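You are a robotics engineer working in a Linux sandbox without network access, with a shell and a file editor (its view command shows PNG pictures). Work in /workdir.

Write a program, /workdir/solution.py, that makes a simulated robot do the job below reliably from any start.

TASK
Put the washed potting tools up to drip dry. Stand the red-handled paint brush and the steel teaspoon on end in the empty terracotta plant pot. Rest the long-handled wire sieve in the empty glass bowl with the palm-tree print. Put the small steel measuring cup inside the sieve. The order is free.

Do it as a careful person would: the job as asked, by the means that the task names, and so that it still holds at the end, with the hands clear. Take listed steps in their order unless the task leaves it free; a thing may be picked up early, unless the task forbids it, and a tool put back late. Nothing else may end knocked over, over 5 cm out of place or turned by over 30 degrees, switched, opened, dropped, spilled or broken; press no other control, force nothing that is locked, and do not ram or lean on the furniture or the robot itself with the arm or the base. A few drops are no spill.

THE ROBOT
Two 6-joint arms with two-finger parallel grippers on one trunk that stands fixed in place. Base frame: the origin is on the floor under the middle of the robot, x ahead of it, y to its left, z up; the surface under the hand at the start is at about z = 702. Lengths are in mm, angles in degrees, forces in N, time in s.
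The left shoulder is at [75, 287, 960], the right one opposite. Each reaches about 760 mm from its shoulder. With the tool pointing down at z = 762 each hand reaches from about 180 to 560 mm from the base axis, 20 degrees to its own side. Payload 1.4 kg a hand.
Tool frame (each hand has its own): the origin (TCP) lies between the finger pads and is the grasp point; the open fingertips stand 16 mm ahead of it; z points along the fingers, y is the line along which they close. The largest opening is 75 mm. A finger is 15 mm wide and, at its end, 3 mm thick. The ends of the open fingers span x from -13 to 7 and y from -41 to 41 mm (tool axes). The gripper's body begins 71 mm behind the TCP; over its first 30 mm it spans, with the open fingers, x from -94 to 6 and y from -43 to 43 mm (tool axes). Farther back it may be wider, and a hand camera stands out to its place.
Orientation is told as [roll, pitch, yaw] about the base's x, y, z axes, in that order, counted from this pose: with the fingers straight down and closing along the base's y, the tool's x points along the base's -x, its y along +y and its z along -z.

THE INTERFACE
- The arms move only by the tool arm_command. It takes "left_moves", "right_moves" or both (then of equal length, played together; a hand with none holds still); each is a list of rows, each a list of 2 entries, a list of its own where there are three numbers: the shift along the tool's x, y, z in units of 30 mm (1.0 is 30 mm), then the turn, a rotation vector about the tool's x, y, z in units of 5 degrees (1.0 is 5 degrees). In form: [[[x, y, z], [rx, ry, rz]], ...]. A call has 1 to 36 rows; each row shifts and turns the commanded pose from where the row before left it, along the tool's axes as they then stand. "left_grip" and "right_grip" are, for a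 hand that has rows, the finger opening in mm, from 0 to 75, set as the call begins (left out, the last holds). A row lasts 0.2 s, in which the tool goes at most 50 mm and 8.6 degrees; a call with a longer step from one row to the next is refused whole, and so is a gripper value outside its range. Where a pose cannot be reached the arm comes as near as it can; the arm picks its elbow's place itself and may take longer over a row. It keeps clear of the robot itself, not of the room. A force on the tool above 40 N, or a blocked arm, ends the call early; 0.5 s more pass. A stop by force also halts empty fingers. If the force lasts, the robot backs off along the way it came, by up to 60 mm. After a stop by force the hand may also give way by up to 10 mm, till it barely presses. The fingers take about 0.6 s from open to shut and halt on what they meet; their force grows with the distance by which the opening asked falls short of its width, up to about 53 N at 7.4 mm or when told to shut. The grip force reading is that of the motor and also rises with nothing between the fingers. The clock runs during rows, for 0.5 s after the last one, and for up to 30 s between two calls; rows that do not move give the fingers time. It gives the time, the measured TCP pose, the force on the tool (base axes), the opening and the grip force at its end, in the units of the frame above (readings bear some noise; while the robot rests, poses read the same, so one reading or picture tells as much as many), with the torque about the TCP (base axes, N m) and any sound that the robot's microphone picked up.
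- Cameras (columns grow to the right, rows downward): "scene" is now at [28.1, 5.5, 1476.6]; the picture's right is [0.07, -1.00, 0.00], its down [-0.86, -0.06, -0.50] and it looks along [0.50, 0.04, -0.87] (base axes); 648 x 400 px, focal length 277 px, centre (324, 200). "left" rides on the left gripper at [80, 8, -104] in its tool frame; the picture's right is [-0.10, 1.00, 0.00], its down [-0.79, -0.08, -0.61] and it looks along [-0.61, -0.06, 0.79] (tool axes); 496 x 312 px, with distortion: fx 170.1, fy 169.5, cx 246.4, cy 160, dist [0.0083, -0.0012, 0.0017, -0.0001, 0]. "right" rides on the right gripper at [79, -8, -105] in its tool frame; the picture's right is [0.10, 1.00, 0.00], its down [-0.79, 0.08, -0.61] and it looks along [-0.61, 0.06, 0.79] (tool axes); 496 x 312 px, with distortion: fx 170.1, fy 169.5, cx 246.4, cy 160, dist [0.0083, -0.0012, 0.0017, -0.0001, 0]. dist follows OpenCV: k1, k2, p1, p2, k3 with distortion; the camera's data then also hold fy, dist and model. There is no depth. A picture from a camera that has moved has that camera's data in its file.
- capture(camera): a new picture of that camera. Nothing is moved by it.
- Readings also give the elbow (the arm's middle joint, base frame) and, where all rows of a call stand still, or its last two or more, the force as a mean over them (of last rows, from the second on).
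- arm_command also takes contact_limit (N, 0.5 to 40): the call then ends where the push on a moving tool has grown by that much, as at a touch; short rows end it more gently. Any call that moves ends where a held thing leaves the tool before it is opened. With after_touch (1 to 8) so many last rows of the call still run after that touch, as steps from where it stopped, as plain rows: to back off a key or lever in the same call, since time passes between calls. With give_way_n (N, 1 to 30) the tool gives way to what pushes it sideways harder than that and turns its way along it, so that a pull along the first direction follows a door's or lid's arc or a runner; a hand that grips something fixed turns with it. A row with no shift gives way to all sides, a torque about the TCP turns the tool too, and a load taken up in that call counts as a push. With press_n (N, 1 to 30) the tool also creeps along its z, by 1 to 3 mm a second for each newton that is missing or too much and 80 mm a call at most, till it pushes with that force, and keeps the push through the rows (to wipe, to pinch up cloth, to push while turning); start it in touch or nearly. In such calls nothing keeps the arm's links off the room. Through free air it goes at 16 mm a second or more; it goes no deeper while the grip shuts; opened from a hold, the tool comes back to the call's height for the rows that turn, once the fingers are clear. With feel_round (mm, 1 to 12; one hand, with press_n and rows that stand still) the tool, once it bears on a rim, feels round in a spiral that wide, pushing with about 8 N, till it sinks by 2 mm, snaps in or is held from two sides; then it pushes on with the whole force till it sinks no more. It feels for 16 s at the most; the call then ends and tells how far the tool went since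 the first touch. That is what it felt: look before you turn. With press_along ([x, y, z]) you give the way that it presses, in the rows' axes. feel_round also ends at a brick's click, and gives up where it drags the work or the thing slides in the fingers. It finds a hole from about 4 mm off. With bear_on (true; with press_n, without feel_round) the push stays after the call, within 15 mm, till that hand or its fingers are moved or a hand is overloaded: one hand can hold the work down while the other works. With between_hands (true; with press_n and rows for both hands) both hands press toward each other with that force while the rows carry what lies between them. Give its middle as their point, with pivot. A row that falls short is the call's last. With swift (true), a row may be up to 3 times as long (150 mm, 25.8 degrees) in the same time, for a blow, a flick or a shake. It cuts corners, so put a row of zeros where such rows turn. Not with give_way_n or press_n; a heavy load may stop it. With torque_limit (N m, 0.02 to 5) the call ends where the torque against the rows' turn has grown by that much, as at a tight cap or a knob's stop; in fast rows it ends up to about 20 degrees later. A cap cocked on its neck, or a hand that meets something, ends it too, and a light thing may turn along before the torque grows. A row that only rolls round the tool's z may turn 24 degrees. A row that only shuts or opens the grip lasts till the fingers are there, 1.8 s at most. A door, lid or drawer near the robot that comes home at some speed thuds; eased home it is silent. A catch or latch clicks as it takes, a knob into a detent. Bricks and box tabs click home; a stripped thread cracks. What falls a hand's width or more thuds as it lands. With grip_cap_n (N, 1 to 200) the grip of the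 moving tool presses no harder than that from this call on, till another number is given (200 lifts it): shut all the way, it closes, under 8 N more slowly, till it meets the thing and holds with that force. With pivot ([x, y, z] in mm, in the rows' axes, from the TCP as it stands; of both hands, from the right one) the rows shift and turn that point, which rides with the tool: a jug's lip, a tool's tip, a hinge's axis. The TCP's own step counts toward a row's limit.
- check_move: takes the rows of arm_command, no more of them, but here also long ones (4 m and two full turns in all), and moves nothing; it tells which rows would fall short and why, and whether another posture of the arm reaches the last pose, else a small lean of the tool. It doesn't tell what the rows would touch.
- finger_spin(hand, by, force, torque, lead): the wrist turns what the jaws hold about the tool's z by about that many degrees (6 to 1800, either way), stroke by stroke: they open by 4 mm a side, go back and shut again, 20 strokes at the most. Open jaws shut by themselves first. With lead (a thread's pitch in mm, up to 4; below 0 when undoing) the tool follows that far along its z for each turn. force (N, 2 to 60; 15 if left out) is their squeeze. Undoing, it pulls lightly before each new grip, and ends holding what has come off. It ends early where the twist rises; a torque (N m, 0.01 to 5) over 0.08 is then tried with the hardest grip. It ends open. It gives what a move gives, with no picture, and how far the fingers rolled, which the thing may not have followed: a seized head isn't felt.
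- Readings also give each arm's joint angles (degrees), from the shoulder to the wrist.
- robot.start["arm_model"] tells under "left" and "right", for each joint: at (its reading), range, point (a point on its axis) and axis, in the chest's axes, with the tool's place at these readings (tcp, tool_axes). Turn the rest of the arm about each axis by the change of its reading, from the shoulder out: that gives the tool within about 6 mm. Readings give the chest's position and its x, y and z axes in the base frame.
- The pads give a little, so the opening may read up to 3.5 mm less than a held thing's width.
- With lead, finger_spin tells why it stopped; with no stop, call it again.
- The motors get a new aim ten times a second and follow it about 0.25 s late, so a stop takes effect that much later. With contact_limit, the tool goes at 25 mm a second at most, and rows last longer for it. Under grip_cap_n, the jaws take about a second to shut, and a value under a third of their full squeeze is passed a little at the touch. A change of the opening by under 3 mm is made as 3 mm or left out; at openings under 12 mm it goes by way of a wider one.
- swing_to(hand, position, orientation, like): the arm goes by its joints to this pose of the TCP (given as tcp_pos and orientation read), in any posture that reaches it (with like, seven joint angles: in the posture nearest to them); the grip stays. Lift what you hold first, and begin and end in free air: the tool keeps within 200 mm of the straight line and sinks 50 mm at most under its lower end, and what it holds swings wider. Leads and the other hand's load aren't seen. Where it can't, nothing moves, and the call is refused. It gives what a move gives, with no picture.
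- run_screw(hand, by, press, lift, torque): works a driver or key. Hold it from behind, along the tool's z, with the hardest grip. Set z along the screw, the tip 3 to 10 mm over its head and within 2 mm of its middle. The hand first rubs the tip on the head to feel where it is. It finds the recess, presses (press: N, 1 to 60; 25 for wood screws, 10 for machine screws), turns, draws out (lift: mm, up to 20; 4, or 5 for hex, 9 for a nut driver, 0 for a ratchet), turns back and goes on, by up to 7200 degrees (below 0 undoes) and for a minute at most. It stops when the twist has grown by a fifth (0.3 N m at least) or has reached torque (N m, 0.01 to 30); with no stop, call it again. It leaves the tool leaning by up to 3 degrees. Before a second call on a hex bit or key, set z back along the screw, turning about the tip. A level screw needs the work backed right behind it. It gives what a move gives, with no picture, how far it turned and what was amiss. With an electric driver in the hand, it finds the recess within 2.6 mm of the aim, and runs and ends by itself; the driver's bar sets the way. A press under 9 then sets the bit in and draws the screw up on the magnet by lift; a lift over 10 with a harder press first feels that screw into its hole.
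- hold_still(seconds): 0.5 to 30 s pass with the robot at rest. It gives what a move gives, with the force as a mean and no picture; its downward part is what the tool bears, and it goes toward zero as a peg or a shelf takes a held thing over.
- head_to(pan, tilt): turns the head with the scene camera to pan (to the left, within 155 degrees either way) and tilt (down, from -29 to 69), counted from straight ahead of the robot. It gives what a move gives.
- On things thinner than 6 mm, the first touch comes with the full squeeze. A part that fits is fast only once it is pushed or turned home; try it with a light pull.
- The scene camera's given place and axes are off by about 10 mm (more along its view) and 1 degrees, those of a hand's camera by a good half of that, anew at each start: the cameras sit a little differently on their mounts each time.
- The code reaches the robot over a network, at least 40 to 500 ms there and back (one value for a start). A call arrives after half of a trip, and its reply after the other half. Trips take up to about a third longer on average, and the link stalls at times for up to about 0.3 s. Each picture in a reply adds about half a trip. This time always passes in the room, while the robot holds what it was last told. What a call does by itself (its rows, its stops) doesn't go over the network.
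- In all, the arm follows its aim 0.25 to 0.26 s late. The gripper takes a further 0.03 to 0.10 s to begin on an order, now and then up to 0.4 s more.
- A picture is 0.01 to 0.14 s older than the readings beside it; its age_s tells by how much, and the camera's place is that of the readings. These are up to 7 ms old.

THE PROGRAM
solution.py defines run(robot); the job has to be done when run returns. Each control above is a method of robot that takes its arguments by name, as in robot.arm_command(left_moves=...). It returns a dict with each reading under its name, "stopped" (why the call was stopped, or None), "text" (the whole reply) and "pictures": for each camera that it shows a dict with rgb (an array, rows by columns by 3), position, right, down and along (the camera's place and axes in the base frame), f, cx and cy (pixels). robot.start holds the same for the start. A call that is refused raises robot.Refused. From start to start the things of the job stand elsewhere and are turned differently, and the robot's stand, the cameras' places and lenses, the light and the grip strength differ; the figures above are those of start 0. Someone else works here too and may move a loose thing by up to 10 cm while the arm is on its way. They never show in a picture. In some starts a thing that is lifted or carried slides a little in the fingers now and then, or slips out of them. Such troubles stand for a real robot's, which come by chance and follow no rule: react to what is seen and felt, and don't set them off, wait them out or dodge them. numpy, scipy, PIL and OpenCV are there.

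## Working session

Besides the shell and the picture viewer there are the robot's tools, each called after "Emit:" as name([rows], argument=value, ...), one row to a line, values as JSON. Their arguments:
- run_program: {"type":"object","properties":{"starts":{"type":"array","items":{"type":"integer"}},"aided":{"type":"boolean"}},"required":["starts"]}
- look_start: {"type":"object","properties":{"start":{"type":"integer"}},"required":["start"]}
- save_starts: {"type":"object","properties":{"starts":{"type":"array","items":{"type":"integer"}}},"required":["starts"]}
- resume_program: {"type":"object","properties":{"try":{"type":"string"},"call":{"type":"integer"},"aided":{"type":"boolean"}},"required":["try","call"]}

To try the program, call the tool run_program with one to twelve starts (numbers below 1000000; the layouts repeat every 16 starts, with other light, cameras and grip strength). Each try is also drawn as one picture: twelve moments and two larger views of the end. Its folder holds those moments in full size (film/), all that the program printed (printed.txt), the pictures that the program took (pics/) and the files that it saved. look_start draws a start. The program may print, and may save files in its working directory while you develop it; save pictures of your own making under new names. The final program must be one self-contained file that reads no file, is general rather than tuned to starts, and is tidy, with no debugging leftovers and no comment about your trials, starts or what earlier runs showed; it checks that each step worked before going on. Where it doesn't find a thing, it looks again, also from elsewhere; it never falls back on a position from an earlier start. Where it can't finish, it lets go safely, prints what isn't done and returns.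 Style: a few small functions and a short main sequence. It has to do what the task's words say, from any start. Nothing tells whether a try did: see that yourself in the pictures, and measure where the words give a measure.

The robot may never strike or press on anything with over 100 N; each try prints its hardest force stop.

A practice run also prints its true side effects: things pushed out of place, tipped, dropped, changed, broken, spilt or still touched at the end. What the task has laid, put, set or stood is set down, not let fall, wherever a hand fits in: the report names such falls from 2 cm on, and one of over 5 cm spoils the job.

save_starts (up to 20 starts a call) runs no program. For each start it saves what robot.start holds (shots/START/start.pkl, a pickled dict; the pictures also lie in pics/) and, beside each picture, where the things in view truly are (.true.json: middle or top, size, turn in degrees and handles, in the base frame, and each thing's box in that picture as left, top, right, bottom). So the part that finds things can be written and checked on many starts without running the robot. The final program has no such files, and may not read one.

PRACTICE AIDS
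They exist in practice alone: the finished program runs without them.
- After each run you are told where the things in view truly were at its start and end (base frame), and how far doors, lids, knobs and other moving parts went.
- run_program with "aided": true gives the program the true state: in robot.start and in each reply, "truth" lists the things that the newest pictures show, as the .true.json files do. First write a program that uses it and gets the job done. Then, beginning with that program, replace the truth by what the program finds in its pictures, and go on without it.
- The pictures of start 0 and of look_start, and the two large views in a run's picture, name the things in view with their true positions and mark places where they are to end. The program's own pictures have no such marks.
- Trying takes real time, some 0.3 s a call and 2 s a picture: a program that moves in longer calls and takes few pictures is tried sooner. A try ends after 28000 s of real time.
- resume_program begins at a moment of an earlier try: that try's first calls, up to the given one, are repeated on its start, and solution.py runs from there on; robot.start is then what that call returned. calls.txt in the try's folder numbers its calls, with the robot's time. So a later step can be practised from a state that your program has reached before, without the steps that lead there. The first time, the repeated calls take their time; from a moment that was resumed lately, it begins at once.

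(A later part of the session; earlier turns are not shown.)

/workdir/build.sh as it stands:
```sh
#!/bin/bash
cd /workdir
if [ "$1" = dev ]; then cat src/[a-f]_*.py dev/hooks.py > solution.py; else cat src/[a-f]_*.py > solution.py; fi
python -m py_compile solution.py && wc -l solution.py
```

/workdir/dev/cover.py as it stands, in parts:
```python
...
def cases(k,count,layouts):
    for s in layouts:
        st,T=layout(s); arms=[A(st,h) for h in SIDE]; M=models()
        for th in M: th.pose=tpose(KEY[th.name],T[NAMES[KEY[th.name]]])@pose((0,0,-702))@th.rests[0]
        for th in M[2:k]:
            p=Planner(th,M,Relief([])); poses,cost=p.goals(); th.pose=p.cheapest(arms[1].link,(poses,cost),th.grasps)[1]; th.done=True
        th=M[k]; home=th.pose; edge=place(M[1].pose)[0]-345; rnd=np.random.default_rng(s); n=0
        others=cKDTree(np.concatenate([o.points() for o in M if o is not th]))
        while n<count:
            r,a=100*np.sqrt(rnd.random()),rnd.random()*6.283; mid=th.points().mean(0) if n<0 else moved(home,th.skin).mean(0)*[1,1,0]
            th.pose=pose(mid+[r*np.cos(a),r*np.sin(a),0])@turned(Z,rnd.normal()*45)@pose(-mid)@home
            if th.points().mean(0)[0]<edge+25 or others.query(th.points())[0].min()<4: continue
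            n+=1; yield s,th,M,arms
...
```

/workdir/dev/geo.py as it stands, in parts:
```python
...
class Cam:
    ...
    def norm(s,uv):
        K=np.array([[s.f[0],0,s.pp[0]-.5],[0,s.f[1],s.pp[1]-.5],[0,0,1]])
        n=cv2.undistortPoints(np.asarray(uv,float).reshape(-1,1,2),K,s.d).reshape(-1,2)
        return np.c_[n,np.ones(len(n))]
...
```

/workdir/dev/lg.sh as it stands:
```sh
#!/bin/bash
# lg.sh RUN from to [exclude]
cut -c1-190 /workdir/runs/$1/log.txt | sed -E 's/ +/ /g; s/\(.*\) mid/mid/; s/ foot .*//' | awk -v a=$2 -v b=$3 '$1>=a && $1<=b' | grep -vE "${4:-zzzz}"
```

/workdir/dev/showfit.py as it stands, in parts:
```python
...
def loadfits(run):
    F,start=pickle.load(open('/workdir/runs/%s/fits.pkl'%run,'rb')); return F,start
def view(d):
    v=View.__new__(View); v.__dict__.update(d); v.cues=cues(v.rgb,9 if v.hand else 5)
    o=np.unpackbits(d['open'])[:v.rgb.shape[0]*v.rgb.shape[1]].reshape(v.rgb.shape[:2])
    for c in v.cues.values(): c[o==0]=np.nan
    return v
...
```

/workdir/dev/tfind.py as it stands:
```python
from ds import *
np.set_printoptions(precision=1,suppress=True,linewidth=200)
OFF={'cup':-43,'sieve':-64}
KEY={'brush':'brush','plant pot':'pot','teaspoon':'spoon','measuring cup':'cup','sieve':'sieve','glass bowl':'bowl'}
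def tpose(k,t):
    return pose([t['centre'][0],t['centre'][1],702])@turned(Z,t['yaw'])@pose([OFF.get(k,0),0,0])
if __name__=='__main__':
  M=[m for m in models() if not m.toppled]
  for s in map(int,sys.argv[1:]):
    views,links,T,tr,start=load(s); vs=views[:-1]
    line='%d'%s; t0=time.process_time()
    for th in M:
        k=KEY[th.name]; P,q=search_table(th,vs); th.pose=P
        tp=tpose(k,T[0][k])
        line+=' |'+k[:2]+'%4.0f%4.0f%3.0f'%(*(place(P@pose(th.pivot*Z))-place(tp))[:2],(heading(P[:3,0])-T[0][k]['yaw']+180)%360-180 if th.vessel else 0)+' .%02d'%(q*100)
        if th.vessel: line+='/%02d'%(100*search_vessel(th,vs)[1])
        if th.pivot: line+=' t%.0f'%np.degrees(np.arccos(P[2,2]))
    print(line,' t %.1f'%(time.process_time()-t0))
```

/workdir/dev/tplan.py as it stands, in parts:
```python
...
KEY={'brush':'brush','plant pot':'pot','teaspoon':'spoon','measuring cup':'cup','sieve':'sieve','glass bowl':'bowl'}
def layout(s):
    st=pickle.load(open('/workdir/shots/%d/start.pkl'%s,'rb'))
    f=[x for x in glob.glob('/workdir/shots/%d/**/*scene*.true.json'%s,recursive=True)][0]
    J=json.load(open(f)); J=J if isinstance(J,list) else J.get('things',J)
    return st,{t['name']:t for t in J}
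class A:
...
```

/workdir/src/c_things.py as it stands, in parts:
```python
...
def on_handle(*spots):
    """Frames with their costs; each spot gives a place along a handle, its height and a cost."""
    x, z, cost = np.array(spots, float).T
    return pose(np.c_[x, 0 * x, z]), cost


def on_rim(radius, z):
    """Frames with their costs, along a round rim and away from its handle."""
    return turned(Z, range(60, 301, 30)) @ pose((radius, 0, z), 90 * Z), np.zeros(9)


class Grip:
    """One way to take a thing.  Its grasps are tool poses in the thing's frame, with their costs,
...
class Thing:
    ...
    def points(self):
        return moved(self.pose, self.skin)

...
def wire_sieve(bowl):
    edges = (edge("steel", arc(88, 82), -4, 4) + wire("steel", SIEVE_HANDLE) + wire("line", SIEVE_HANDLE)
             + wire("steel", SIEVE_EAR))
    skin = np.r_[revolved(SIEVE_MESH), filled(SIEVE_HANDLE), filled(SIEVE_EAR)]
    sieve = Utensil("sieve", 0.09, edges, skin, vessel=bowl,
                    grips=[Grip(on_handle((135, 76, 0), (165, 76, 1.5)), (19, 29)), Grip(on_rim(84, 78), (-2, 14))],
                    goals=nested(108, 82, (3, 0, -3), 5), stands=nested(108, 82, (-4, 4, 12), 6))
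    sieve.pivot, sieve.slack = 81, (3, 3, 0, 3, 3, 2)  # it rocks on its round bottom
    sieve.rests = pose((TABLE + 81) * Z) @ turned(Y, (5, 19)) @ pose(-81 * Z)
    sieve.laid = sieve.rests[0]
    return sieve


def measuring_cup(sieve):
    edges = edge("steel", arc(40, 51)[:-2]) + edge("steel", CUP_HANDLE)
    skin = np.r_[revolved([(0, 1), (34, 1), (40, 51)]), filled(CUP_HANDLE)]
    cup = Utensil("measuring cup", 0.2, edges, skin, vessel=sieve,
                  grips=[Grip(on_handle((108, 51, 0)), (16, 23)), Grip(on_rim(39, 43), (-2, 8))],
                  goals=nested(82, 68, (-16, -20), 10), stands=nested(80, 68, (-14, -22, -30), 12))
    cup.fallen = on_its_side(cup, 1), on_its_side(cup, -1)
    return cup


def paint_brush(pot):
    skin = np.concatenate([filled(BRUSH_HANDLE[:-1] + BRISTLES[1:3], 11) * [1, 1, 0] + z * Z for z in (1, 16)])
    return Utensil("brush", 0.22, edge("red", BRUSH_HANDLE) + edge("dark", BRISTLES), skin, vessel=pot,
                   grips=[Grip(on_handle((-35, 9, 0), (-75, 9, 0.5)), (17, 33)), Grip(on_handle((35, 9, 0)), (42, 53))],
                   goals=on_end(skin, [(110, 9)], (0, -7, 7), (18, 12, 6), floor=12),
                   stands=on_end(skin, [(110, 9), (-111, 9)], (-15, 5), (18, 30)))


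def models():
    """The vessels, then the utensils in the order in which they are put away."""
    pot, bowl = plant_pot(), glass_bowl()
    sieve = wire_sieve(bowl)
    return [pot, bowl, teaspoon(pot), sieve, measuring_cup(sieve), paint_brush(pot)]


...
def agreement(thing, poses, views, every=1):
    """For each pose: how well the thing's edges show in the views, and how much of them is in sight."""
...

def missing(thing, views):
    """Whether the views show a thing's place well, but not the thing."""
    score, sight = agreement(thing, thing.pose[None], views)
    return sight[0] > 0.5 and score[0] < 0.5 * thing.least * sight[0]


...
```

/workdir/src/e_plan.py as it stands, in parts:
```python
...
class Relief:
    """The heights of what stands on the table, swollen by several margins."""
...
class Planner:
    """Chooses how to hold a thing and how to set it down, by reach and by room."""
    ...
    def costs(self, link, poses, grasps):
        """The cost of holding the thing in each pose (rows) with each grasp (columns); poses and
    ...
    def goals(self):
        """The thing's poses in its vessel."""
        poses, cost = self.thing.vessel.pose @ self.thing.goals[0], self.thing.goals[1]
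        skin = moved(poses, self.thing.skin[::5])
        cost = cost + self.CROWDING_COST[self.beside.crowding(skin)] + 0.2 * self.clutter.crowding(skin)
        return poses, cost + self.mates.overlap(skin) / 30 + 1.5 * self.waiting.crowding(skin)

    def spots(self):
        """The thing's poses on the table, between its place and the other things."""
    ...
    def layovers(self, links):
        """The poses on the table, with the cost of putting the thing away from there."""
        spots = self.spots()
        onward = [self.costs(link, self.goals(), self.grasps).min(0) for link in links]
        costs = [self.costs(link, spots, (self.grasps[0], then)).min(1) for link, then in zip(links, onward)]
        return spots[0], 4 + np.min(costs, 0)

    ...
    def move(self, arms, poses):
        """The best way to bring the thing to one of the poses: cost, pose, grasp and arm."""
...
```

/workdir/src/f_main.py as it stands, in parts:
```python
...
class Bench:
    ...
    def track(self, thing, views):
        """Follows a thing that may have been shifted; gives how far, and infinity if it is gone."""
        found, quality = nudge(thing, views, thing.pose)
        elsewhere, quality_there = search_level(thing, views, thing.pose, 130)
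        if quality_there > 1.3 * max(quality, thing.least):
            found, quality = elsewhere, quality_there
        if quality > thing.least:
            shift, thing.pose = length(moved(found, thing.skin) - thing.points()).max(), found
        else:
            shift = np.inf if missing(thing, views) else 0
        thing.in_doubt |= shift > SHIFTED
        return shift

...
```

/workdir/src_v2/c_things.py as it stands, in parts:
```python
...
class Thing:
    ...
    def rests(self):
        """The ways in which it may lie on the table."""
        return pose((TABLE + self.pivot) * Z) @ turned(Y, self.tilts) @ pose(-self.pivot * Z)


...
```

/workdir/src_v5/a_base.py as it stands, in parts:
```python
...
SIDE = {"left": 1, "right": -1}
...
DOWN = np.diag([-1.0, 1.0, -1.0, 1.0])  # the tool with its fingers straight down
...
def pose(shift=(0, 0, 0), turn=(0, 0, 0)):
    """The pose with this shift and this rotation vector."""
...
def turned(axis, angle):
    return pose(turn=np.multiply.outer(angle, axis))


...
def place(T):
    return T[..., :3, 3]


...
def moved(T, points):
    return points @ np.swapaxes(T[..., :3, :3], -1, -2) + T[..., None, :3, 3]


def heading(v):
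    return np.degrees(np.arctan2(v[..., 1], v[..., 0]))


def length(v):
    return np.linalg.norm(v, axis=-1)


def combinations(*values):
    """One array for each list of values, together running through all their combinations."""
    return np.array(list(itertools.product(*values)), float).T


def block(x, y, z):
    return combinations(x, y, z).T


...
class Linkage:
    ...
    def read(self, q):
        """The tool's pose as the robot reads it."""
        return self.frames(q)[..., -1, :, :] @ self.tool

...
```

```bash
cd /workdir && dev/lg.sh 024_start77 37 80 ' \. lag' | cut -c1-170; echo; dev/lg.sh 024_start80 38 73 ' \. lag' | cut -c1-170; cat dev/showfit.py
```

```text
 37 126.3 nudge measuring cup q0.40 mid [370.9 7.8 728. ] yaw -89 tilt 0 TRUE d[-0.9 -1.3 0. ] yaw -90.0 tilt 0
 37 126.3 shift measuring cup 2
 41 132.8 lowered [-3.1 1.7 -2.3] [0.3 0.8 0.1]
 42 134.5 grip 0 -> 5.8 53.8 F [-3.6 2.7 2.9] w5.8 in tool [-46.3 -53.4 20.8]
 44 134.5 nudge measuring cup q0.39 mid [377.3 4.6 728. ] yaw -84 tilt 0 TRUE d[-0.4 -1.5 0. ] yaw -85.0 tilt 2
 44 134.5 shift measuring cup 14
 47 137.3 hand measuring cup q0.39 mid [372.1 7.9 764.7] yaw -82 tilt 3 TRUE d[-1.6 -2.3 0.7] yaw -84.0 tilt 4
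 47 137.3 hold change [0.2 0.3 1.1] r[-0.9 1.5 -1.9]
 47 137.3 nudge sieve q0.09 mid [537.3 230.4 737.5] yaw 1 tilt 6 TRUE d[ -4.4 -0.8 -10.5] yaw 0.0 tilt 0
 47 137.3 level sieve q0.16 mid [452.5 188.8 738. ] yaw -90 tilt 5 TRUE d[-89.3 -42.4 -10. ] yaw 0.0 tilt 0
 47 137.3 !! shift sieve 342
 50 144.3 hand measuring cup q0.41 mid [338.5 32.3 764.5] yaw -139 tilt 6 TRUE d[-2.2 4.1 0.5] yaw -141.0 tilt 2
 50 144.3 hold change [ 4.1 -0.9 -2. ] r[ 1.6 4.7 -1. ]
 50 144.3 nudge sieve q0.06 mid [454. 188.1 739.9] yaw -89 tilt 3 TRUE d[-87.7 -43.1 -8.1] yaw 0.0 tilt 0
 50 144.3 level sieve q0.07 mid [638. 357.5 738. ] yaw 42 tilt 5 TRUE d[ 96.3 126.3 -10. ] yaw 0.0 tilt 0
 50 144.3 !! missing sieve -0.01/0.52
 50 144.3 !! shift sieve inf
 50 144.3 aim False [23.4 36.2 0. ] r[0. 0. 0.] at [376.4 8.9 702. ] spare 41.7
 53 148.4 hand measuring cup q0.40 mid [346.6 -18.1 787.4] yaw -141 tilt 1 TRUE d[-0.1 3.8 -0.6] yaw -143.0 tilt 6
 53 148.4 hold change [-0. 0.1 0.3] r[-0.8 0.1 0.6]
 53 148.4 nudge sieve q0.05 mid [455. 186.6 739.2] yaw -89 tilt 4 TRUE d[-86.7 -44.5 -8.8] yaw 0.0 tilt 0
 53 148.4 level sieve q0.09 mid [532.6 180.8 738. ] yaw -110 tilt 5 TRUE d[ -9.1 -50.3 -10. ] yaw 0.0 tilt 0
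 53 148.4 shift sieve 0
 53 148.4 aim False [-0. -0. 0.] r[0. 0. 0.] at [376.4 8.9 702. ] spare 40.7
 58 156.4 lowered [0. 0.2 3.4] [-0.2 -0.3 -0.2]
 60 158.5 grip 28 -> 28.6 0.1 F [-3. 3.4 1. ] 
 64 170.7 !! missing sieve 0.03/1.00
 72 193.3 table measuring cup q0.41 mid [345.1 -20.9 728. ] yaw -144 tilt 0 TRUE d[0.4 1.9 0. ] yaw -145.0 tilt 0
 80 214.5 table sieve q0.27 mid [536.8 235. 738.1] yaw 0 tilt 5 TRUE d[-4.9 3.8 -9.9] yaw 0.0 tilt 0
 80 214.5 !! AFTER mid [338.4 24.4 728. ] yaw -140 tilt 0 TRUE d[-6.3 47.2 0. ] yaw -145.0 tilt 0
 80 214.5 plan teaspoon left cost 14.3 grasp x-46 tilt -20 cant -8 cam +1 q [ 30. 73. 47. 70. 109. 109.] -> [ 43. 63. 69. 23. 87. -38.] [460.8 5.3 702. ]
 80 214.5 !! SPARE teaspoon 1 cost 14.3 goal mid [460.4 7.2 709. ] yaw 100 tilt 0 TRUE d[-11.3 -31.9 0. ] yaw -102.0 tilt 0

 38 129.4 nudge measuring cup q0.47 mid [267.2 -17.9 728. ] yaw 67 tilt 0 TRUE d[-0.1 -0.9 0. ] yaw 68.0 tilt 0
 38 129.4 shift measuring cup 2
 42 136.0 lowered [-0. -0.5 0.6] [-0. -0. 0.3]
 43 137.7 grip 0 -> 4.6 53.2 F [ 1.3 -0.9 2.9] w4.6 in tool [ 39.3 -43.7 13.6]
 45 137.7 nudge measuring cup q0.50 mid [261. -18.7 728. ] yaw 72 tilt 0 TRUE d[-0.3 1.4 0. ] yaw 74.0 tilt 0
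 45 137.7 shift measuring cup 14
 48 140.3 hand measuring cup q0.45 mid [256. -13.6 769.6] yaw 75 tilt 1 TRUE d[-1.3 1.5 1.6] yaw 76.0 tilt 2
 48 140.3 hold change [ 0.6 -1.5 -0.6] r[ 0. -1.2 -2.3]
 48 140.3 nudge sieve q0.14 mid [393.3 288.7 739.2] yaw 98 tilt 7 TRUE d[10. -0.2 -8.8] yaw 99.0 tilt 0
 48 140.3 level sieve q0.12 mid [386.4 329.9 738.6] yaw 98 tilt 7 TRUE d[ 3.1 41. -9.4] yaw 99.0 tilt 0
 48 140.3 shift sieve 3
 51 145.5 hand measuring cup q0.54 mid [281.9 -27.6 755.6] yaw 41 tilt 3 TRUE d[-1.4 2.5 -0.4] yaw 42.0 tilt 4
 51 145.5 hold change [-0.3 -1.3 -0.4] r[-2.5 -1.9 0.1]
 51 145.5 nudge sieve q0.22 mid [393.4 288.7 739.2] yaw 98 tilt 7 TRUE d[10.1 -0.2 -8.8] yaw 99.0 tilt 0
 51 145.5 shift sieve 0
 51 145.5 aim False [ 27.3 -12.5 0. ] r[0. 0. 0.] at [279.6 -47.8 702. ] spare 28.1
 54 148.8 hand measuring cup q0.54 mid [307.4 -22.6 757.7] yaw 39 tilt 0 TRUE d[-0.9 3.5 -1.3] yaw 41.0 tilt 3
 54 148.8 hold change [-1.6 -0.7 0.9] r[0.4 0.3 0.7]
 54 148.8 nudge sieve q0.25 mid [393.4 288.7 739.2] yaw 98 tilt 7 TRUE d[10.1 -0.2 -8.8] yaw 99.0 tilt 0
 54 148.8 shift sieve 0
 54 148.8 aim False [0. 0. 0.] r[0. 0. 0.] at [279.6 -47.8 702. ] spare 28.6
 59 156.3 lowered [ 1.8 -2.1 3.8] [-0.6 0. -0.1]
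 61 158.3 grip 28 -> 28.5 0.1 F [-1. -0.7 0.9] 
 73 193.6 table teaspoon q0.39 mid [374.5 -10.2 709. ] yaw 84 tilt 0 TRUE d[1.2 0.9 0. ] yaw 84.0 tilt 0
 73 193.6 table measuring cup q0.45 mid [316. -23.6 728. ] yaw 42 tilt 0 TRUE d[0.7 1.4 0. ] yaw 43.0 tilt 0
 73 193.6 !! AFTER mid [283.3 -28.5 728. ] yaw 40 tilt 0 TRUE d[-32. -3.4 0. ] yaw 43.0 tilt 0
 73 193.6 plan teaspoon right cost 11.1 grasp x-63 tilt 20 cant 0 cam -1 q [ 34. 41. 113. 11. 71. -45.] -> [ 57. 58. 76. 39. 106. 79.] [385.2 66.3 702. ]
 73 193.6 !! SPARE teaspoon 1 cost 11.1 goal mid [387.1 65.6 709. ] yaw -20 tilt 0 TRUE d[13.8 76.7 -0. ] yaw 84.0 tilt 0
from tfind import *
def loadfits(run):
    F,start=pickle.load(open('/workdir/runs/%s/fits.pkl'%run,'rb')); return F,start
def view(d):
    v=View.__new__(View); v.__dict__.update(d); v.cues=cues(v.rgb,9 if v.hand else 5)
    o=np.unpackbits(d['open'])[:v.rgb.shape[0]*v.rgb.shape[1]].reshape(v.rgb.shape[:2])
    for c in v.cues.values(): c[o==0]=np.nan
    return v
if __name__=='__main__':
    M={t.name:t for t in models() if not t.toppled}; ims=[]
    for a in sys.argv[1:]:
        run,ns=a.split(':'); F,start=loadfits(run)
        for n in map(int,ns.split(',')):
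            hits=[(f,d) for f in F for d in f[3] if d['n']==n]
            if not hits:
                p=glob.glob('/workdir/runs/%s/pics/*%03d*.png'%(run,n)); print(n,p); ims.append(cv2.resize(cv2.imread(p[0])[...,::-1],(496,312))); continue
            v=view(hits[0][1]); im=v.rgb.copy(); im[np.isnan(v.cues['red'])]//=np.array([1,1,2],np.uint8)
            A=np.eye(3)[:2]; 
            if not v.hand:
                c=np.array(v.pixels(v.local(place(hits[0][0][2][0])[None])))[:,0]; A=np.array([[2.5,0,248-2.5*c[0]],[0,2.5,170-2.5*c[1]]])
            im=cv2.warpAffine(im,A,(496,312),flags=cv2.INTER_CUBIC)
            for f,d in hits:
                if f[2][0] is None: continue
                pts=np.concatenate([p.mean(1) for _,p in M[f[1]].edges])
                for x,y in np.array(v.pixels(v.local(moved(f[2][0],pts)))).T@A[:,:2].T+A[:,2]:
                    cv2.circle(im,(int(np.clip(x,-999,999)*8),int(np.clip(y,-999,999)*8)),6,(0,255,255),-1,cv2.LINE_AA,3)
            cv2.putText(im,'%s %d'%(run,n),(3,14),0,.5,(255,255,0),1,cv2.LINE_AA); ims.append(im)
    from over import save
    save(ims,3)
```

```bash
cd /workdir/dev && cat > tracks.py <<'EOF'
from showfit import *
M={t.name:t for t in models()}
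TRUE = {'brush': 'paint brush', 'plant pot': 'clay plant pot', 'teaspoon': 'teaspoon', 'measuring cup': 'measuring cup', 'sieve': 'sieve', 'glass bowl': 'medium palm-print bowl'}
for f in sorted(glob.glob('/workdir/runs/0[12][0-9]*/fits.pkl')):
    run=f.split('/')[-2]
    if run[:3] not in ('013','014','019','021','022','024'): continue
    F,_=loadfits(run)
    for a,b in zip(F,F[1:]):
        if a[0]=='nudge' and b[0]=='level' and a[1]==b[1]:
            th=M[a[1]]; q,qt=a[2][1],b[2][1]
            if qt<=1.3*max(q,th.least): continue
            vs=[view(d) for d in a[3]]; s,n=agreement(th,a[4][0][None],vs); s2,n2=agreement(th,b[2][0][None],vs)
            t=a[5].get(TRUE[a[1]]); c=(th.skin.min(0)+th.skin.max(0))/2
            d=lambda P: np.linalg.norm((moved(P,c[None])[0]-t['centre'])[:2])
            print(run,vs[0].n,'%-13s here q%.2f old %.2f/%.2f err %3.0f | there q%.2f sight %.2f err %3.0f'%(a[1],q,s[0]/max(n[0],.01),n[0],d(a[2][0]),qt,n2[0],d(b[2][0])),'FALSE' if d(b[2][0])>max(d(a[2][0]),15) else '',flush=True)
EOF
timeout 550 python tracks.py
```

```text
013_start30 44 measuring cup here q0.04 old 0.01/1.85 err  98 | there q0.36 sight 1.39 err   3 
014_start32 46 measuring cup here q0.02 old -0.01/1.86 err  62 | there q0.36 sight 1.72 err   4 
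014_start37 201 plant pot     here q0.12 old 0.05/0.55 err  19 | there q0.17 sight 0.60 err  26 FALSE
021_start62 195 glass bowl    here q0.13 old 0.11/1.05 err   7 | there q0.27 sight 1.09 err  31 FALSE
021_start66 109 glass bowl    here q0.17 old 0.05/0.89 err   7 | there q0.32 sight 0.81 err  31 FALSE
021_start66 185 brush         here q0.00 old 0.00/1.43 err  87 | there q0.51 sight 1.05 err   5 
021_start67 79 teaspoon      here q0.00 old -0.00/1.15 err  73 | there q0.47 sight 1.56 err   6 
021_start75 146 glass bowl    here q0.12 old 0.06/0.90 err   5 | there q0.34 sight 0.84 err  42 FALSE
024_start77 46 sieve         here q0.09 old 0.24/0.15 err  13 | there q0.16 sight 0.55 err 106 FALSE
```

```bash
cd /workdir && python - <<'EOF'
def sub(path, old, new):
    s = open(path).read()
    assert s.count(old) == 1, (path, old, s.count(old))
    open(path, 'w').write(s.replace(old, new))
c = 'src/c_things.py'
sub(c, 'Grip(on_rim(84, 78), (-2, 14))', 'Grip(on_rim(84, 78), (2, 11))')
sub(c, 'Grip(on_rim(39, 43), (-2, 8))', 'Grip(on_rim(39, 43), (2, 9))')
sub(c, '''def missing(thing, views):
    """Whether the views show a thing's place well, but not the thing."""
    score, sight = agreement(thing, thing.pose[None], views)
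    return sight[0] > 0.5 and score[0] < 0.5 * thing.least * sight[0]
''', '''def showing(thing, views):
    """How well the part of a thing that is in sight shows in its place, and how large that part is."""
    (score,), (sight,) = agreement(thing, thing.pose[None], views)
    return score / max(sight, 0.1), sight


def missing(thing, views):
    """Whether the views show a thing's place well, but not the thing."""
    quality, sight = showing(thing, views)
    return sight > 0.5 and quality < 0.5 * thing.least
''')
sub('src/f_main.py', 'if quality_there > 1.3 * max(quality, thing.least):', 'if quality_there > 1.3 * max(quality, showing(thing, views)[0], thing.least):')
EOF
cat dev/resumetest.py; cat runs/023_start108/printed.txt; sed -n 145,156p runs/023_start108/calls.txt
```

```text
_gr = Bench.get_ready
def _get_ready(self):
    keepv = []; sv = self.survey
    def survey(): keepv.append(sv()); return keepv[-1]
    self.survey = survey; _gr(self); self.survey = sv
    for th in self.things[2:]:
        P, q = search_vessel(th, keepv[0]); t = STATE['truth'][TRUE[th.name]]
        if t['foot_top_z'][1] > 802: th.pose, th.done, th.in_doubt = P, True, False
        elif th.in_doubt: th.pose = pose([*t['centre'][:2], TABLE])
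Bench.get_ready = _get_ready
A step failed: stopped in row 1 (left hand): the held thing left the tool; the commanded pose is now the measured one
A step failed: stopped in row 6 (left hand): the held thing left the tool; the commanded pose is now the measured one
Not done: the measuring cup is not seen in the sieve.
145 347.3 s capture
146 349.5 s arm_command
147 349.7 s capture
148 350.0 s capture
149 353.6 s arm_command
150 355.5 s arm_command
151 357.9 s arm_command
152 364.6 s arm_command
153 364.9 s capture
154 373.0 s arm_command
155 373.9 s arm_command
156 374.2 s capture
```

```bash
cd /workdir && ./build.sh dev && cat dev/resumetest.py >> solution.py
```

```text
1289 solution.py
```

Emit:
resume_program(try="023_start108", call=152, aided=true)

```text
start 108: the program ran to its end; ended at 911 s after 213 calls; force stops 0; side effects: none; picture: runs/025_start108/film.png
truly, at the start (base frame, mm): paint brush middle [302.0, -203.0, 710.0], turned -119.0 degrees; clay plant pot middle [498.0, -198.0, 759.0], turned 92.0 degrees; teaspoon middle [376.0, -6.0, 709.0], turned 67.0 degrees; sieve middle [450.0, 230.0, 748.0], turned 0.0 degrees; medium palm-print bowl middle [520.0, 0.0, 742.0], turned -90.0 degrees; measuring cup middle [265.0, 20.0, 728.0], turned 101.0 degrees; left table drawer middle [405.0, 157.0, 597.0], slid to 0.0 (shut 0.0, open 300.0)
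truly, at the end (base frame, mm): paint brush middle [521.0, -225.0, 809.0], turned 127.0 degrees; clay plant pot middle [498.0, -198.0, 759.0], turned 92.0 degrees; teaspoon middle [515.0, -224.0, 775.0], turned 119.0 degrees; sieve middle [516.0, 62.0, 775.0], turned 92.0 degrees; medium palm-print bowl middle [520.0, 0.0, 742.0], turned -90.0 degrees; measuring cup middle [476.0, 30.0, 775.0], turned 148.0 degrees; flour scoop middle [270.0, -500.0, 723.0], turned -90.0 degrees; wooden spoon middle [370.0, -500.0, 710.0], turned -90.0 degrees; small nursery pot middle [280.0, -730.0, 744.0], turned -90.0 degrees; kitchen scale tare button middle [499.0, -530.0, 721.0], slid to -0.0 (shut 0.0, open 2.0); plain glass tumbler middle [565.0, 475.0, 745.0], turned -20.0 degrees
truly, parts that move: left table drawer slides from 0 (shut) to 300 (open) mm: 0 at the start, 0 to 0 on the way, 0 at the end; kitchen scale tare button slides from 0 (shut) to 2 (open) mm: -0 at the start, -0 to -0 on the way, -0 at the end; right table drawer slides from 0 (shut) to 300 (open) mm: 0 at the start, 0 to 0 on the way, 0 at the end
```

```bash
cd /workdir; dev/lg.sh 025_start108 33 400 'table|nudge|level| shift [a-z ]* [0-9]$| \. lag| hand |hold change' | cut -c1-170
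```

```text
 39 495.8 vessel sieve q0.24 mid [514. 53.3 769.4] yaw 93 tilt 3 TRUE d[-2.3 -7.3 -5.6] yaw 92.0 tilt 3
 68 577.5 plan measuring cup left cost inf grasp x103 tilt 49 cant -8 cam -1 q [ 59. 50. 102. 77. 89. -117.] -> [ 40. 83. 23. 87. 146. 117.] [528.2 7.4 747.5]
 68 577.5 plan measuring cup left cost inf grasp x103 tilt 49 cant -8 cam -1 q [ 59. 50. 102. 77. 89. -117.] -> [ 52. 34. 137. -35. 122. 34.] [258.6 32.3 702. ]
 68 577.5 plan measuring cup left cost 6.0 grasp x3 tilt 0 cant 0 cam +1 q [ 48. 39. 109. 31. 92. 1.] -> [ 55. 42. 102. 34. 92. -47.] [258.6 32.3 702. ]
 69 584.2 grip 29 -> 29.4 0.1 F [ 1.3 0.9 -0.2] 
 76 596.8 lowered [-1. 1. -1.] [0.2 0.2 0.1]
 77 598.5 grip 0 -> 5.9 56.7 F [ 1.2 -0.9 2. ] w5.9 in tool [ 33.2 -38.5 20.6]
 79 598.5 shift measuring cup 11
 85 609.1 aim False [-2.3 -1. 0. ] r[ 0. 0. -0.] at [259.2 29.8 702. ] spare 54.5
 90 617.7 lowered [0.1 0.1 3.7] [ 0.1 0. -0.1]
 92 619.8 grip 29 -> 28.7 0.0 F [-0.1 2.6 3. ] 
105 654.8 plan measuring cup left cost 1.6 grasp x112 tilt -20 cant 0 cam +1 q [ 34. 21. 138. 12. 74. -67.] -> [34. 45. 77. 50. 89. -0.] [502. -1.9 746.5]
106 658.0 grip 43 -> 42.7 0.1 F [2.4 2.4 1. ] 
113 672.3 lowered [ 0.9 -0.7 0.8] [-0.1 -0. 0.2]
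114 674.0 grip 0 -> 19.6 56.8 F [0.3 0.1 2.3] w19.6 in tool [-53.2 1.1 49. ]
122 685.7 aim True [-0.9 -3.1 -0. ] r[-0.3 1.5 -0.9] at [504.4 0.2 746.1] spare 36.7
127 694.9 lowered [-0. -1.4 0.3] [-0. 0. 0.2]
129 697.0 grip 43 -> 43.4 0.0 F [-1.7 0.6 0.9] 
140 727.2 vessel sieve q0.29 mid [516. 56.7 766.8] yaw 91 tilt 5 TRUE d[-0.3 -3.9 -8.2] yaw 92.0 tilt 3
140 727.2 vessel measuring cup q0.23 mid [477.8 26. 777. ] yaw 149 tilt 14 TRUE d[ 1.5 -2.6 2. ] yaw 148.0 tilt 15
140 727.2 plan brush right cost 1.5 grasp x-33 tilt 10 cant -0 cam +1 q [ 33. 44. 111. 33. 94. -26.] -> [ 24. 36. 98. 24. 149. 67.] [ 521.6 -237.4 818.3]
141 736.7 grip 53 -> 52.8 0.0 F [ 0.1 0.3 -0.2] 
148 749.5 lowered [2. 1.4 1.1] [ 0.2 -0.5 -0. ]
149 751.4 grip 0 -> 22.4 56.8 F [0.1 0.6 1.6] w22.4 in tool [30.7 -1.3 15.3]
158 768.5 aim True [-0.2 -0.6 -0.6] r[ 0. -0. -0.] at [ 522.5 -237.5 818.3] spare 27.4
163 778.5 lowered [-0.4 0.4 -1. ] [-0. -0.1 -0.2]
165 780.6 grip 53 -> 53.5 0.1 F [-2.7 -2.2 1.8] 
168 788.4 !! missing teaspoon 0.05/1.00
176 808.5 vessel teaspoon q0.11 mid [ 518.3 -241.8 769.5] yaw 111 tilt 83 TRUE d[ 3. -16.3 -5.5] yaw 119.0 tilt 70
176 808.5 vessel brush q0.41 mid [ 521.5 -230.6 814. ] yaw 127 tilt 59 TRUE d[ 0.1 -4.2 5. ] yaw 127.0 tilt 62
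184 830.7 vessel teaspoon q0.13 mid [ 525.1 -246.4 778. ] yaw 122 tilt 93 TRUE d[ 9.7 -20.9 3. ] yaw 119.0 tilt 70
184 830.7 vessel brush q0.38 mid [ 521.1 -231.1 813.5] yaw 128 tilt 60 TRUE d[-0.3 -4.7 4.5] yaw 127.0 tilt 62
213 910.6 end brush [521.0, -225.0, 809.0] tilt 62 [707.0, 910.0]
213 910.6 end plant pot [498.0, -198.0, 759.0] tilt 0 [702.0, 817.0]
213 910.6 end teaspoon [515.0, -224.0, 775.0] tilt 70 [707.0, 843.0]
213 910.6 end measuring cup [476.0, 30.0, 775.0] tilt 15 [727.0, 824.0]
213 910.6 end sieve [516.0, 62.0, 775.0] tilt 3 [720.0, 829.0]
213 910.6 end glass bowl [520.0, 0.0, 742.0] tilt 0 [702.0, 783.0]
213 910.6 cpu 79
```

View /workdir/runs/025_start108/film.png

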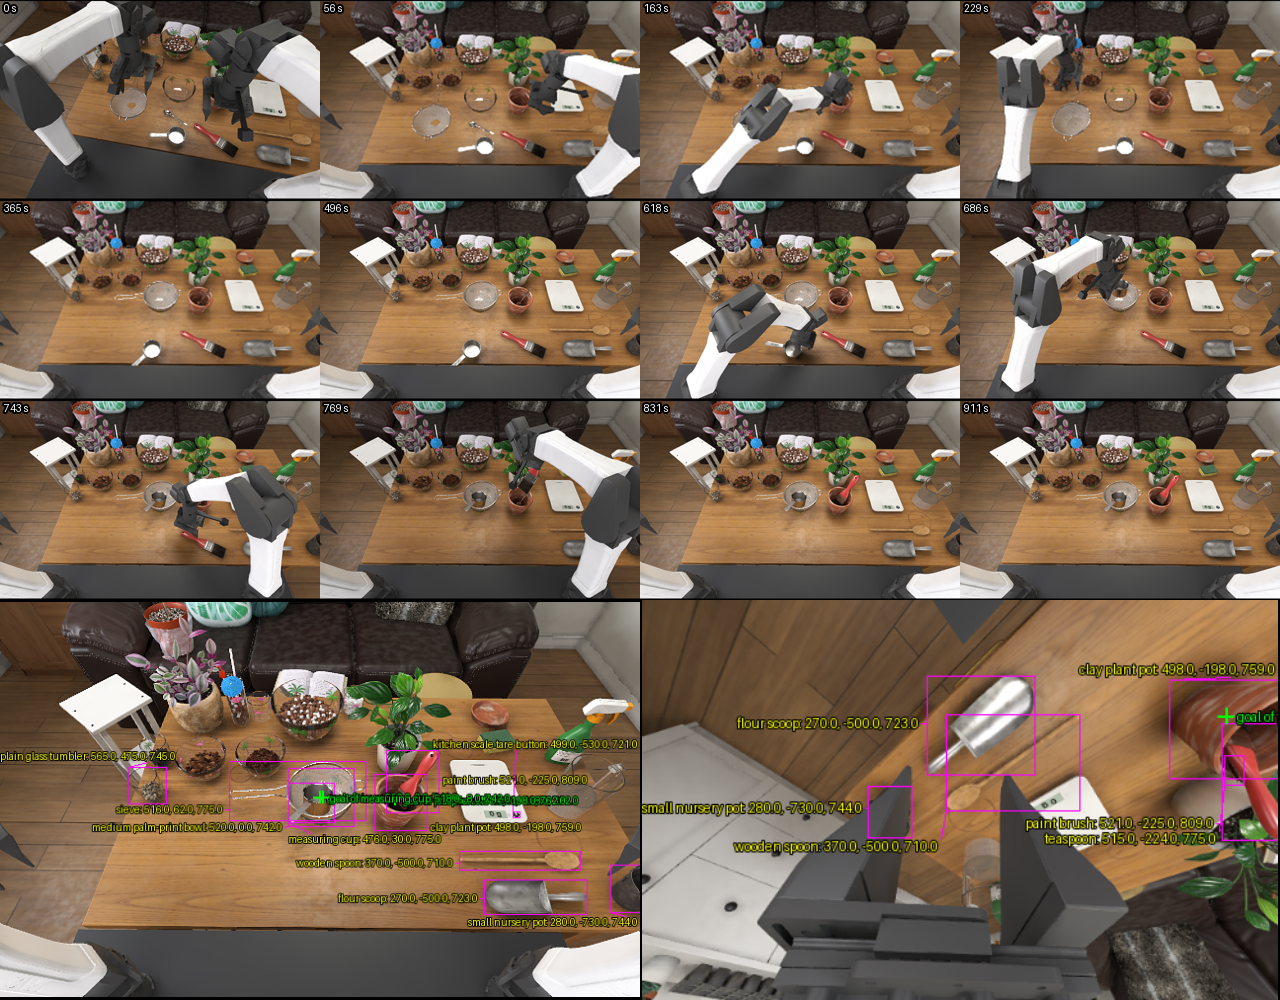

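```bash
cd /workdir/dev && sed -i 's/,th.grasps)\[1\]/,(th.grip.tools,th.grip.cost))[1]/' cover.py && cat > cover3.py <<'EOF'
from cover import *
def gen(spots,widths,cants,gap=20):
    g=Grip(spots,widths); g.opening=widths[1]+gap
    spot,yaw,tilt,cant=combinations(range(len(spots[0])),(0,180),range(-50,51,10),cants)
    tools=spots[0][spot.astype(int)]@turned(Z,yaw)@turned(Y,tilt)@turned(X,cant)@DOWN@pose((3,0,-4))
    sunk=moved(tools,block((-10,4),(-g.opening/2,g.opening/2),(16,)))[...,2].min(1).clip(None,0)
    g.tools,g.cost=tools@pose(np.outer(-sunk/tools[:,2,2],Z)),(tilt/30)**2+np.abs(cant/8); return g
H=on_handle((-55,3,0),(-25,6,0),(10,9,0)); B=on_handle((-95,9,0),(-75,9,0),(-35,9,0))
EXTRA={2:{'c16':gen(H,(2,12),(-16,16)),'c24':gen(H,(2,12),(-24,24)),'c32':gen(H,(2,12),(-32,32)),'c40':gen(H,(2,12),(-40,40)),'b16':gen(on_handle((48,9,0)),(20,32),(-16,16))},
 5:{'c16':gen(B,(17,33),(-16,16)),'c24':gen(B,(17,33),(-24,24)),'f16':gen(on_handle((35,9,0)),(42,53),(-16,16)),'bristle':gen(on_handle((80,9,0)),(42,55),(-8,0,8))}}
k,count=int(sys.argv[1]),int(sys.argv[2]); tot=none=0; fixed={n:0 for n in EXTRA[k]}
def pick(th,M,arms,g):
    th.grip=g; p=Planner(th,M,Relief([])); return min(p.costs(a.link,(th.pose[None],[0]),p.grasps).min() for a in arms)
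for s,th,M,arms in cases(k,count,range(16)):
    tot+=1
    if k==2: M=[M[0],M[1],th]   # the others have been put away by then
    if any(pick(th,M,arms,g)<30 for g in th.grips): continue
    none+=1; line='%2d %s yaw %4.0f bowl %.0f pot %.0f'%(s,place(th.pose)[:2].round(),heading(th.pose[:3,0]),length((place(th.pose)-place(M[1].pose))[:2]),length((place(th.pose)-place(M[0].pose))[:2]))
    for n,g in EXTRA[k].items(): c=pick(th,M,arms,g); fixed[n]+=int(c<30); line+='  %s %.1f'%(n,c)
    print(line,flush=True)
print(th.name,tot,'no pick',none,'fixed',fixed)
EOF
export OMP_NUM_THREADS=1 OPENBLAS_NUM_THREADS=1
timeout 560 python cover3.py 2 16 > /tmp/c2.txt & timeout 560 python cover3.py 5 16 > /tmp/c5.txt; wait; cat /tmp/c2.txt /tmp/c5.txt
```

```text
 1 [516. -71.] yaw  100 bowl 58 pot 213  c16 32.2  c24 33.2  c32 34.2  c40 35.2  b16 32.2
 1 [517. -88.] yaw  115 bowl 65 pot 196  c16 32.2  c24 33.2  c32 34.2  c40 35.2  b16 32.2
 1 [474. -92.] yaw   81 bowl 105 pot 192  c16 3.7  c24 3.8  c32 4.3  c40 5.1  b16 32.2
 2 [451.  83.] yaw   65 bowl 76 pot 243  c16 32.2  c24 33.2  c32 8.9  c40 7.6  b16 32.2
 2 [441.  72.] yaw   92 bowl 82 pot 233  c16 32.1  c24 33.1  c32 34.1  c40 35.1  b16 32.1
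 5 [585. -27.] yaw  112 bowl 90 pot 269  c16 32.6  c24 33.2  c32 7.3  c40 6.3  b16 32.7
 5 [593.  14.] yaw   71 bowl 78 pot 307  c16 6.9  c24 5.6  c32 5.8  c40 6.3  b16 33.1
 5 [603. -16.] yaw  101 bowl 69 pot 276  c16 32.7  c24 33.4  c32 34.2  c40 9.1  b16 32.9
 7 [530. -44.] yaw   91 bowl 90 pot 251  c16 32.2  c24 7.5  c32 7.6  c40 6.3  b16 32.4
 9 [491. -30.] yaw  118 bowl 84 pot 162  c16 32.2  c24 33.2  c32 34.2  c40 35.2  b16 32.2
10 [529. -68.] yaw  -94 bowl 114 pot 162  c16 32.2  c24 4.4  c32 4.6  c40 5.4  b16 6.5
12 [425. -23.] yaw  100 bowl 97 pot 190  c16 32.1  c24 5.1  c32 4.8  c40 5.4  b16 32.1
12 [470.  -5.] yaw   89 bowl 50 pot 195  c16 32.1  c24 33.1  c32 34.1  c40 35.1  b16 32.1
13 [560.  39.] yaw -125 bowl 72 pot 307  c16 32.3  c24 33.2  c32 34.2  c40 35.2  b16 32.2
13 [570.   6.] yaw  -91 bowl 50 pot 273  c16 32.4  c24 33.2  c32 34.1  c40 35.1  b16 32.5
14 [506.  66.] yaw -143 bowl 66 pot 192  c16 32.1  c24 33.1  c32 34.1  c40 35.1  b16 6.6
15 [439.  -7.] yaw  -81 bowl 81 pot 237  c16 6.9  c24 5.7  c32 6.7  c40 6.3  b16 32.1
15 [461.  19.] yaw -101 bowl 62 pot 265  c16 32.1  c24 33.1  c32 34.1  c40 35.1  b16 32.2
teaspoon 256 no pick 18 fixed {'c16': 3, 'c24': 6, 'c32': 8, 'c40': 9, 'b16': 2}
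 0 [ 390. -231.] yaw -144 bowl 223 pot 109  c16 32.1  c24 33.1  f16 32.2  bristle 1.6
 6 [ 431. -185.] yaw  -96 bowl 231 pot 104  c16 32.1  c24 6.3  f16 32.1  bristle 1.4
 6 [ 427. -108.] yaw -129 bowl 179 pot 153  c16 3.0  c24 3.9  f16 4.7  bristle 3.8
 7 [ 428. -268.] yaw  -99 bowl 290 pot 85  c16 6.2  c24 4.9  f16 32.2  bristle 1.8
 8 [ 530. -138.] yaw   79 bowl 197 pot 118  c16 32.1  c24 6.4  f16 32.2  bristle 30.9
11 [ 378. -201.] yaw  110 bowl 246 pot 128  c16 32.2  c24 6.8  f16 32.2  bristle 0.9
14 [ 430. -147.] yaw  128 bowl 242 pot 61  c16 3.0  c24 3.8  f16 32.2  bristle 0.8
15 [ 212. -186.] yaw   41 bowl 360 pot 213  c16 32.2  c24 33.1  f16 32.1  bristle 4.6
15 [ 341. -206.] yaw   34 bowl 273 pot 85  c16 2.9  c24 6.3  f16 32.1  bristle 30.2
brush 256 no pick 9 fixed {'c16': 4, 'c24': 7, 'f16': 1, 'bristle': 7}
```

```bash
cd /workdir && python - <<'EOF'
p='src/c_things.py'; s=open(p).read()
old='''grips=[Grip(on_handle((-35, 9, 0), (-75, 9, 0.5)), (17, 33)), Grip(on_handle((35, 9, 0)), (42, 53))],
'''
new='''grips=[Grip(on_handle((-35, 9, 0), (-75, 9, 0.5)), (17, 33)),
                          Grip(on_handle((35, 9, 0), (80, 9, 4)), (42, 55))],
'''
assert s.count(old)==1; open(p,'w').write(s.replace(old,new))
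EOF
cd dev && cat > cover4.py <<'EOF'
"""The whole plan, with one vessel displaced."""
from tplan import *
def plan(th,M,arms):
    th.grip=th.grips[0]; p=Planner(th,M,Relief([])); way=direct=p.move(arms,p.goals())
    if direct[0]>7:
        spots=p.layovers([a.link for a in arms])
        for g in th.grips:
            th.grip=g; way=min(direct,Planner(th,M,Relief([])).move(arms,spots),key=lambda w:w[0])
            if way[0]<30: break
    return way,way is direct
k=int(sys.argv[1]); t0=time.time()
for rep in range(int(sys.argv[2])):
  for s in range(16):
    st,T=layout(s); arms=[A(st,h) for h in SIDE]; M=models(); rnd=np.random.default_rng(s+16*rep)
    for th in M: th.pose=tpose(KEY[th.name],T[NAMES[KEY[th.name]]])@pose((0,0,-702))@th.rests[0]
    v=M[k]; home=v.pose; others=cKDTree(np.concatenate([o.points() for o in M if o is not v]))
    while True:
        r,a=50+50*rnd.random(),rnd.random()*6.283; v.pose=pose([r*np.cos(a),r*np.sin(a),0])@home
        if others.query(v.points())[0].min()>5: break
    line='%2d %s'%(s,place(v.pose)[:2].round())
    for _ in range(10):
        for th in M[2:]:
            if th.done or (th.vessel.vessel and not th.vessel.done): continue
            way,direct=plan(th,M,arms)
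            if way[0]<30:
                th.pose,th.done=way[1],direct; line+=' %s%s%s%.0f'%(KEY[th.name][:2],'' if direct else '>','*'*th.grips.index(th.grip),way[0]); break
        else: break
    print(line,'  NOT DONE '+' '.join(t.name for t in M[2:] if not t.done) if not all(t.done for t in M[2:]) else '',flush=True)
EOF
export OMP_NUM_THREADS=1 OPENBLAS_NUM_THREADS=1
timeout 570 python cover4.py 0 3 > /tmp/c0.txt & timeout 570 python cover4.py 1 3 > /tmp/c1.txt; wait; cat /tmp/c0.txt; echo; cat /tmp/c1.txt
```

```text
 0 [ 470. -212.] sp5 si1 cu3 br1 
 1 [ 569. -306.] sp4 si1 cu2 br2 
 2 [451. -99.] sp7 si1 cu2 br1 
 3 [ 563. -186.] sp>10 sp5 si6 cu2 br1 
 4 [ 430. -215.] sp5 si3 cu3 br2 
 5 [ 678. -373.] sp3 si>6 si1 cu3 br2 
 6 [ 485. -158.] sp>10 sp5 si3 cu3 br2 
 7 [ 574. -343.] sp5 si1 cu2 br2 
 8 [ 669. -236.] sp>13 sp6 si>6 si1 cu3 br1 
 9 [ 540. -267.] sp>9 sp3 si3 cu2 br2 
10 [ 574. -135.] sp>11 sp4 br2   NOT DONE sieve measuring cup
11 [ 428. -273.] sp5 si1 cu2 br>*8 br2 
12 [ 557. -219.] sp7 si1 cu2 br2 
13 [ 639. -341.] sp>11 sp4 si>6 si1 cu3 br2 
14 [428. -55.] si1 sp3 cu5 br1 
15 [ 451. -321.] sp>9 sp3 si0 cu2 br2 
 0 [ 409. -260.] sp5 si1 cu3 br2 
 1 [ 546. -205.] sp>10 sp3 si1 cu2 br2 
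 2 [ 456. -228.] sp4 si1 cu2 br2 
 3 [ 622. -272.] sp>8 sp3 si6 cu2 br2 
 4 [ 465. -193.] sp5 si3 cu3 br2 
 5 [ 576. -344.] sp3 si>6 si1 cu3 br2 
 6 [ 549. -157.] sp>10 sp5 si>6 si1 cu2 br1 
 7 [ 456. -360.] sp5 si1 cu2 br2 
 8 [ 548. -194.] sp>13 sp6 si>6 si1 cu3 br2 
 9 [ 584. -188.] sp7 si4 cu2 br1 
10 [ 555. -155.] sp>11 sp4 si>7 si1 cu3 br2 
11 [ 451. -195.] sp5 si1 cu2 br2 
12 [ 567. -259.] sp>9 sp4 si1 cu2 br2 
13 [ 530. -269.] sp>10 sp3 si>6 si1 cu3 br3 
14 [431. -98.] sp>10 sp4 si1 cu3 br2 
15 [ 504. -204.] sp7 si0 cu2 br2 
 0 [ 428. -318.] sp7 si1 cu3 br3 
 1 [ 431. -313.] sp4 si1 cu2 br>*9 br4 
 2 [ 505. -195.] sp4 si1 cu2 br1 
 3 [ 494. -223.] sp>10 sp5 si6 cu2 br3 
 4 [ 480. -173.] sp6 si3 cu3 br2 
 5 [ 601. -361.] sp3 si>6 si1 cu3 br2 
 6 [ 528. -148.] sp>10 sp5 si>7 si2 cu2 br1 
 7 [ 436. -312.] sp5 si1 cu4 br2 
 8 [ 573. -312.] sp>10 sp3 si>6 si1 cu3 br2 
 9 [ 537. -285.] sp>9 sp3 si3 cu2 br2 
10 [ 466. -196.] sp>11 sp4 si>6 si1 cu4 br2 
11 [ 564. -251.] sp>10 sp4 si1 cu2 br2 
12 [ 495. -142.] sp4 br2   NOT DONE sieve measuring cup
13 [ 505. -281.] sp>11 sp4 si>6 si1 cu3 br2 

 0 [510.  31.] sp>8 sp3 si0 cu2 br2 
 1 [642. -73.] sp4 si2 cu2 br2 
 2 [501. 110.] sp3 si1 cu2 br2 
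 3 [624.  54.] sp>8 sp3 si4 cu3 br2 
 4 [473.  -7.] si9 cu5 br0   NOT DONE teaspoon
 5 [702. -84.] sp3 si>7 si1 cu4 br3 
 6 [527.  64.] sp>19 sp7 si1 cu2 br1 
 7 [685. -99.] sp3 si2 cu3 br2 
 8 [736.  -5.] sp>10 sp3 si>7 si2 cu6 br2 
 9 [549.  91.] sp4 si2 cu2 br1 
10 [646.  94.] sp7 si>7 si1 cu4 br1 
11 [464.   0.] si4 cu1 br0   NOT DONE teaspoon
12 [579. -21.] sp4 si3 cu2 br2 
13 [677. -74.] sp>9 sp3 si>7 si1 cu3 br2 
14 [511. 120.] si8 cu>*6 cu1 br0   NOT DONE teaspoon
15 [554. -78.] sp7 si1 cu2 br2 
 0 [449. -17.] si8 cu2 br0   NOT DONE teaspoon
 1 [619.  28.] sp4 si1 cu3 br2 
 2 [506. -19.] sp7 br2   NOT DONE sieve measuring cup
 3 [683. -32.] sp>8 sp3 si>6 si1 cu4 br3 
 4 [508.  15.] si9 cu3 br3   NOT DONE teaspoon
 5 [600. -55.] si>13 si8 cu4 br1   NOT DONE teaspoon
 6 [591.  65.] sp>7 sp2 si2 cu3 br2 
 7 [ 567. -116.] sp>15 sp7 si1 cu2 br2 
 8 [615.  37.] si>12 si7 cu4 br1   NOT DONE teaspoon
 9 [628.   0.] sp4 si>6 si1 cu3 br1 
10 [627.  74.] sp7 si>6 si1 cu3 br1 
11 [487.  78.] sp6 si0 cu1 br1 
12 [589. -61.] sp4 si5 cu3 br2 
```

```bash
cd /workdir && ./build.sh dev && sed 's/for k, g in (.*):$/bench.things[5].grips[1].cost[:66] += 10\n    for k, g in ((5, 1), (3, 1), (5, 1), (2, 2)):/' dev/sparetest.py >> solution.py && tail -22 solution.py | head -8
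```

```text
1290 solution.py
            p = p + [p[0] * 0] * (-len(p) % 6)
            cv2.imwrite('fits.jpg', np.vstack([np.hstack(p[i:i + 6]) for i in range(0, len(p), 6)])[..., ::-1])
        pickle.dump((FITS, {k: v for k, v in robot.start.items() if k != 'pictures'}), open('fits.pkl', 'wb'))

def _run(robot):
    """Moves each utensil about the table with each spare grip."""
    rnd = np.random.default_rng(int(abs(robot.start['left_tcp_pos'][0]) * 10))
    bench = Bench(robot); bench.take_stock()
```

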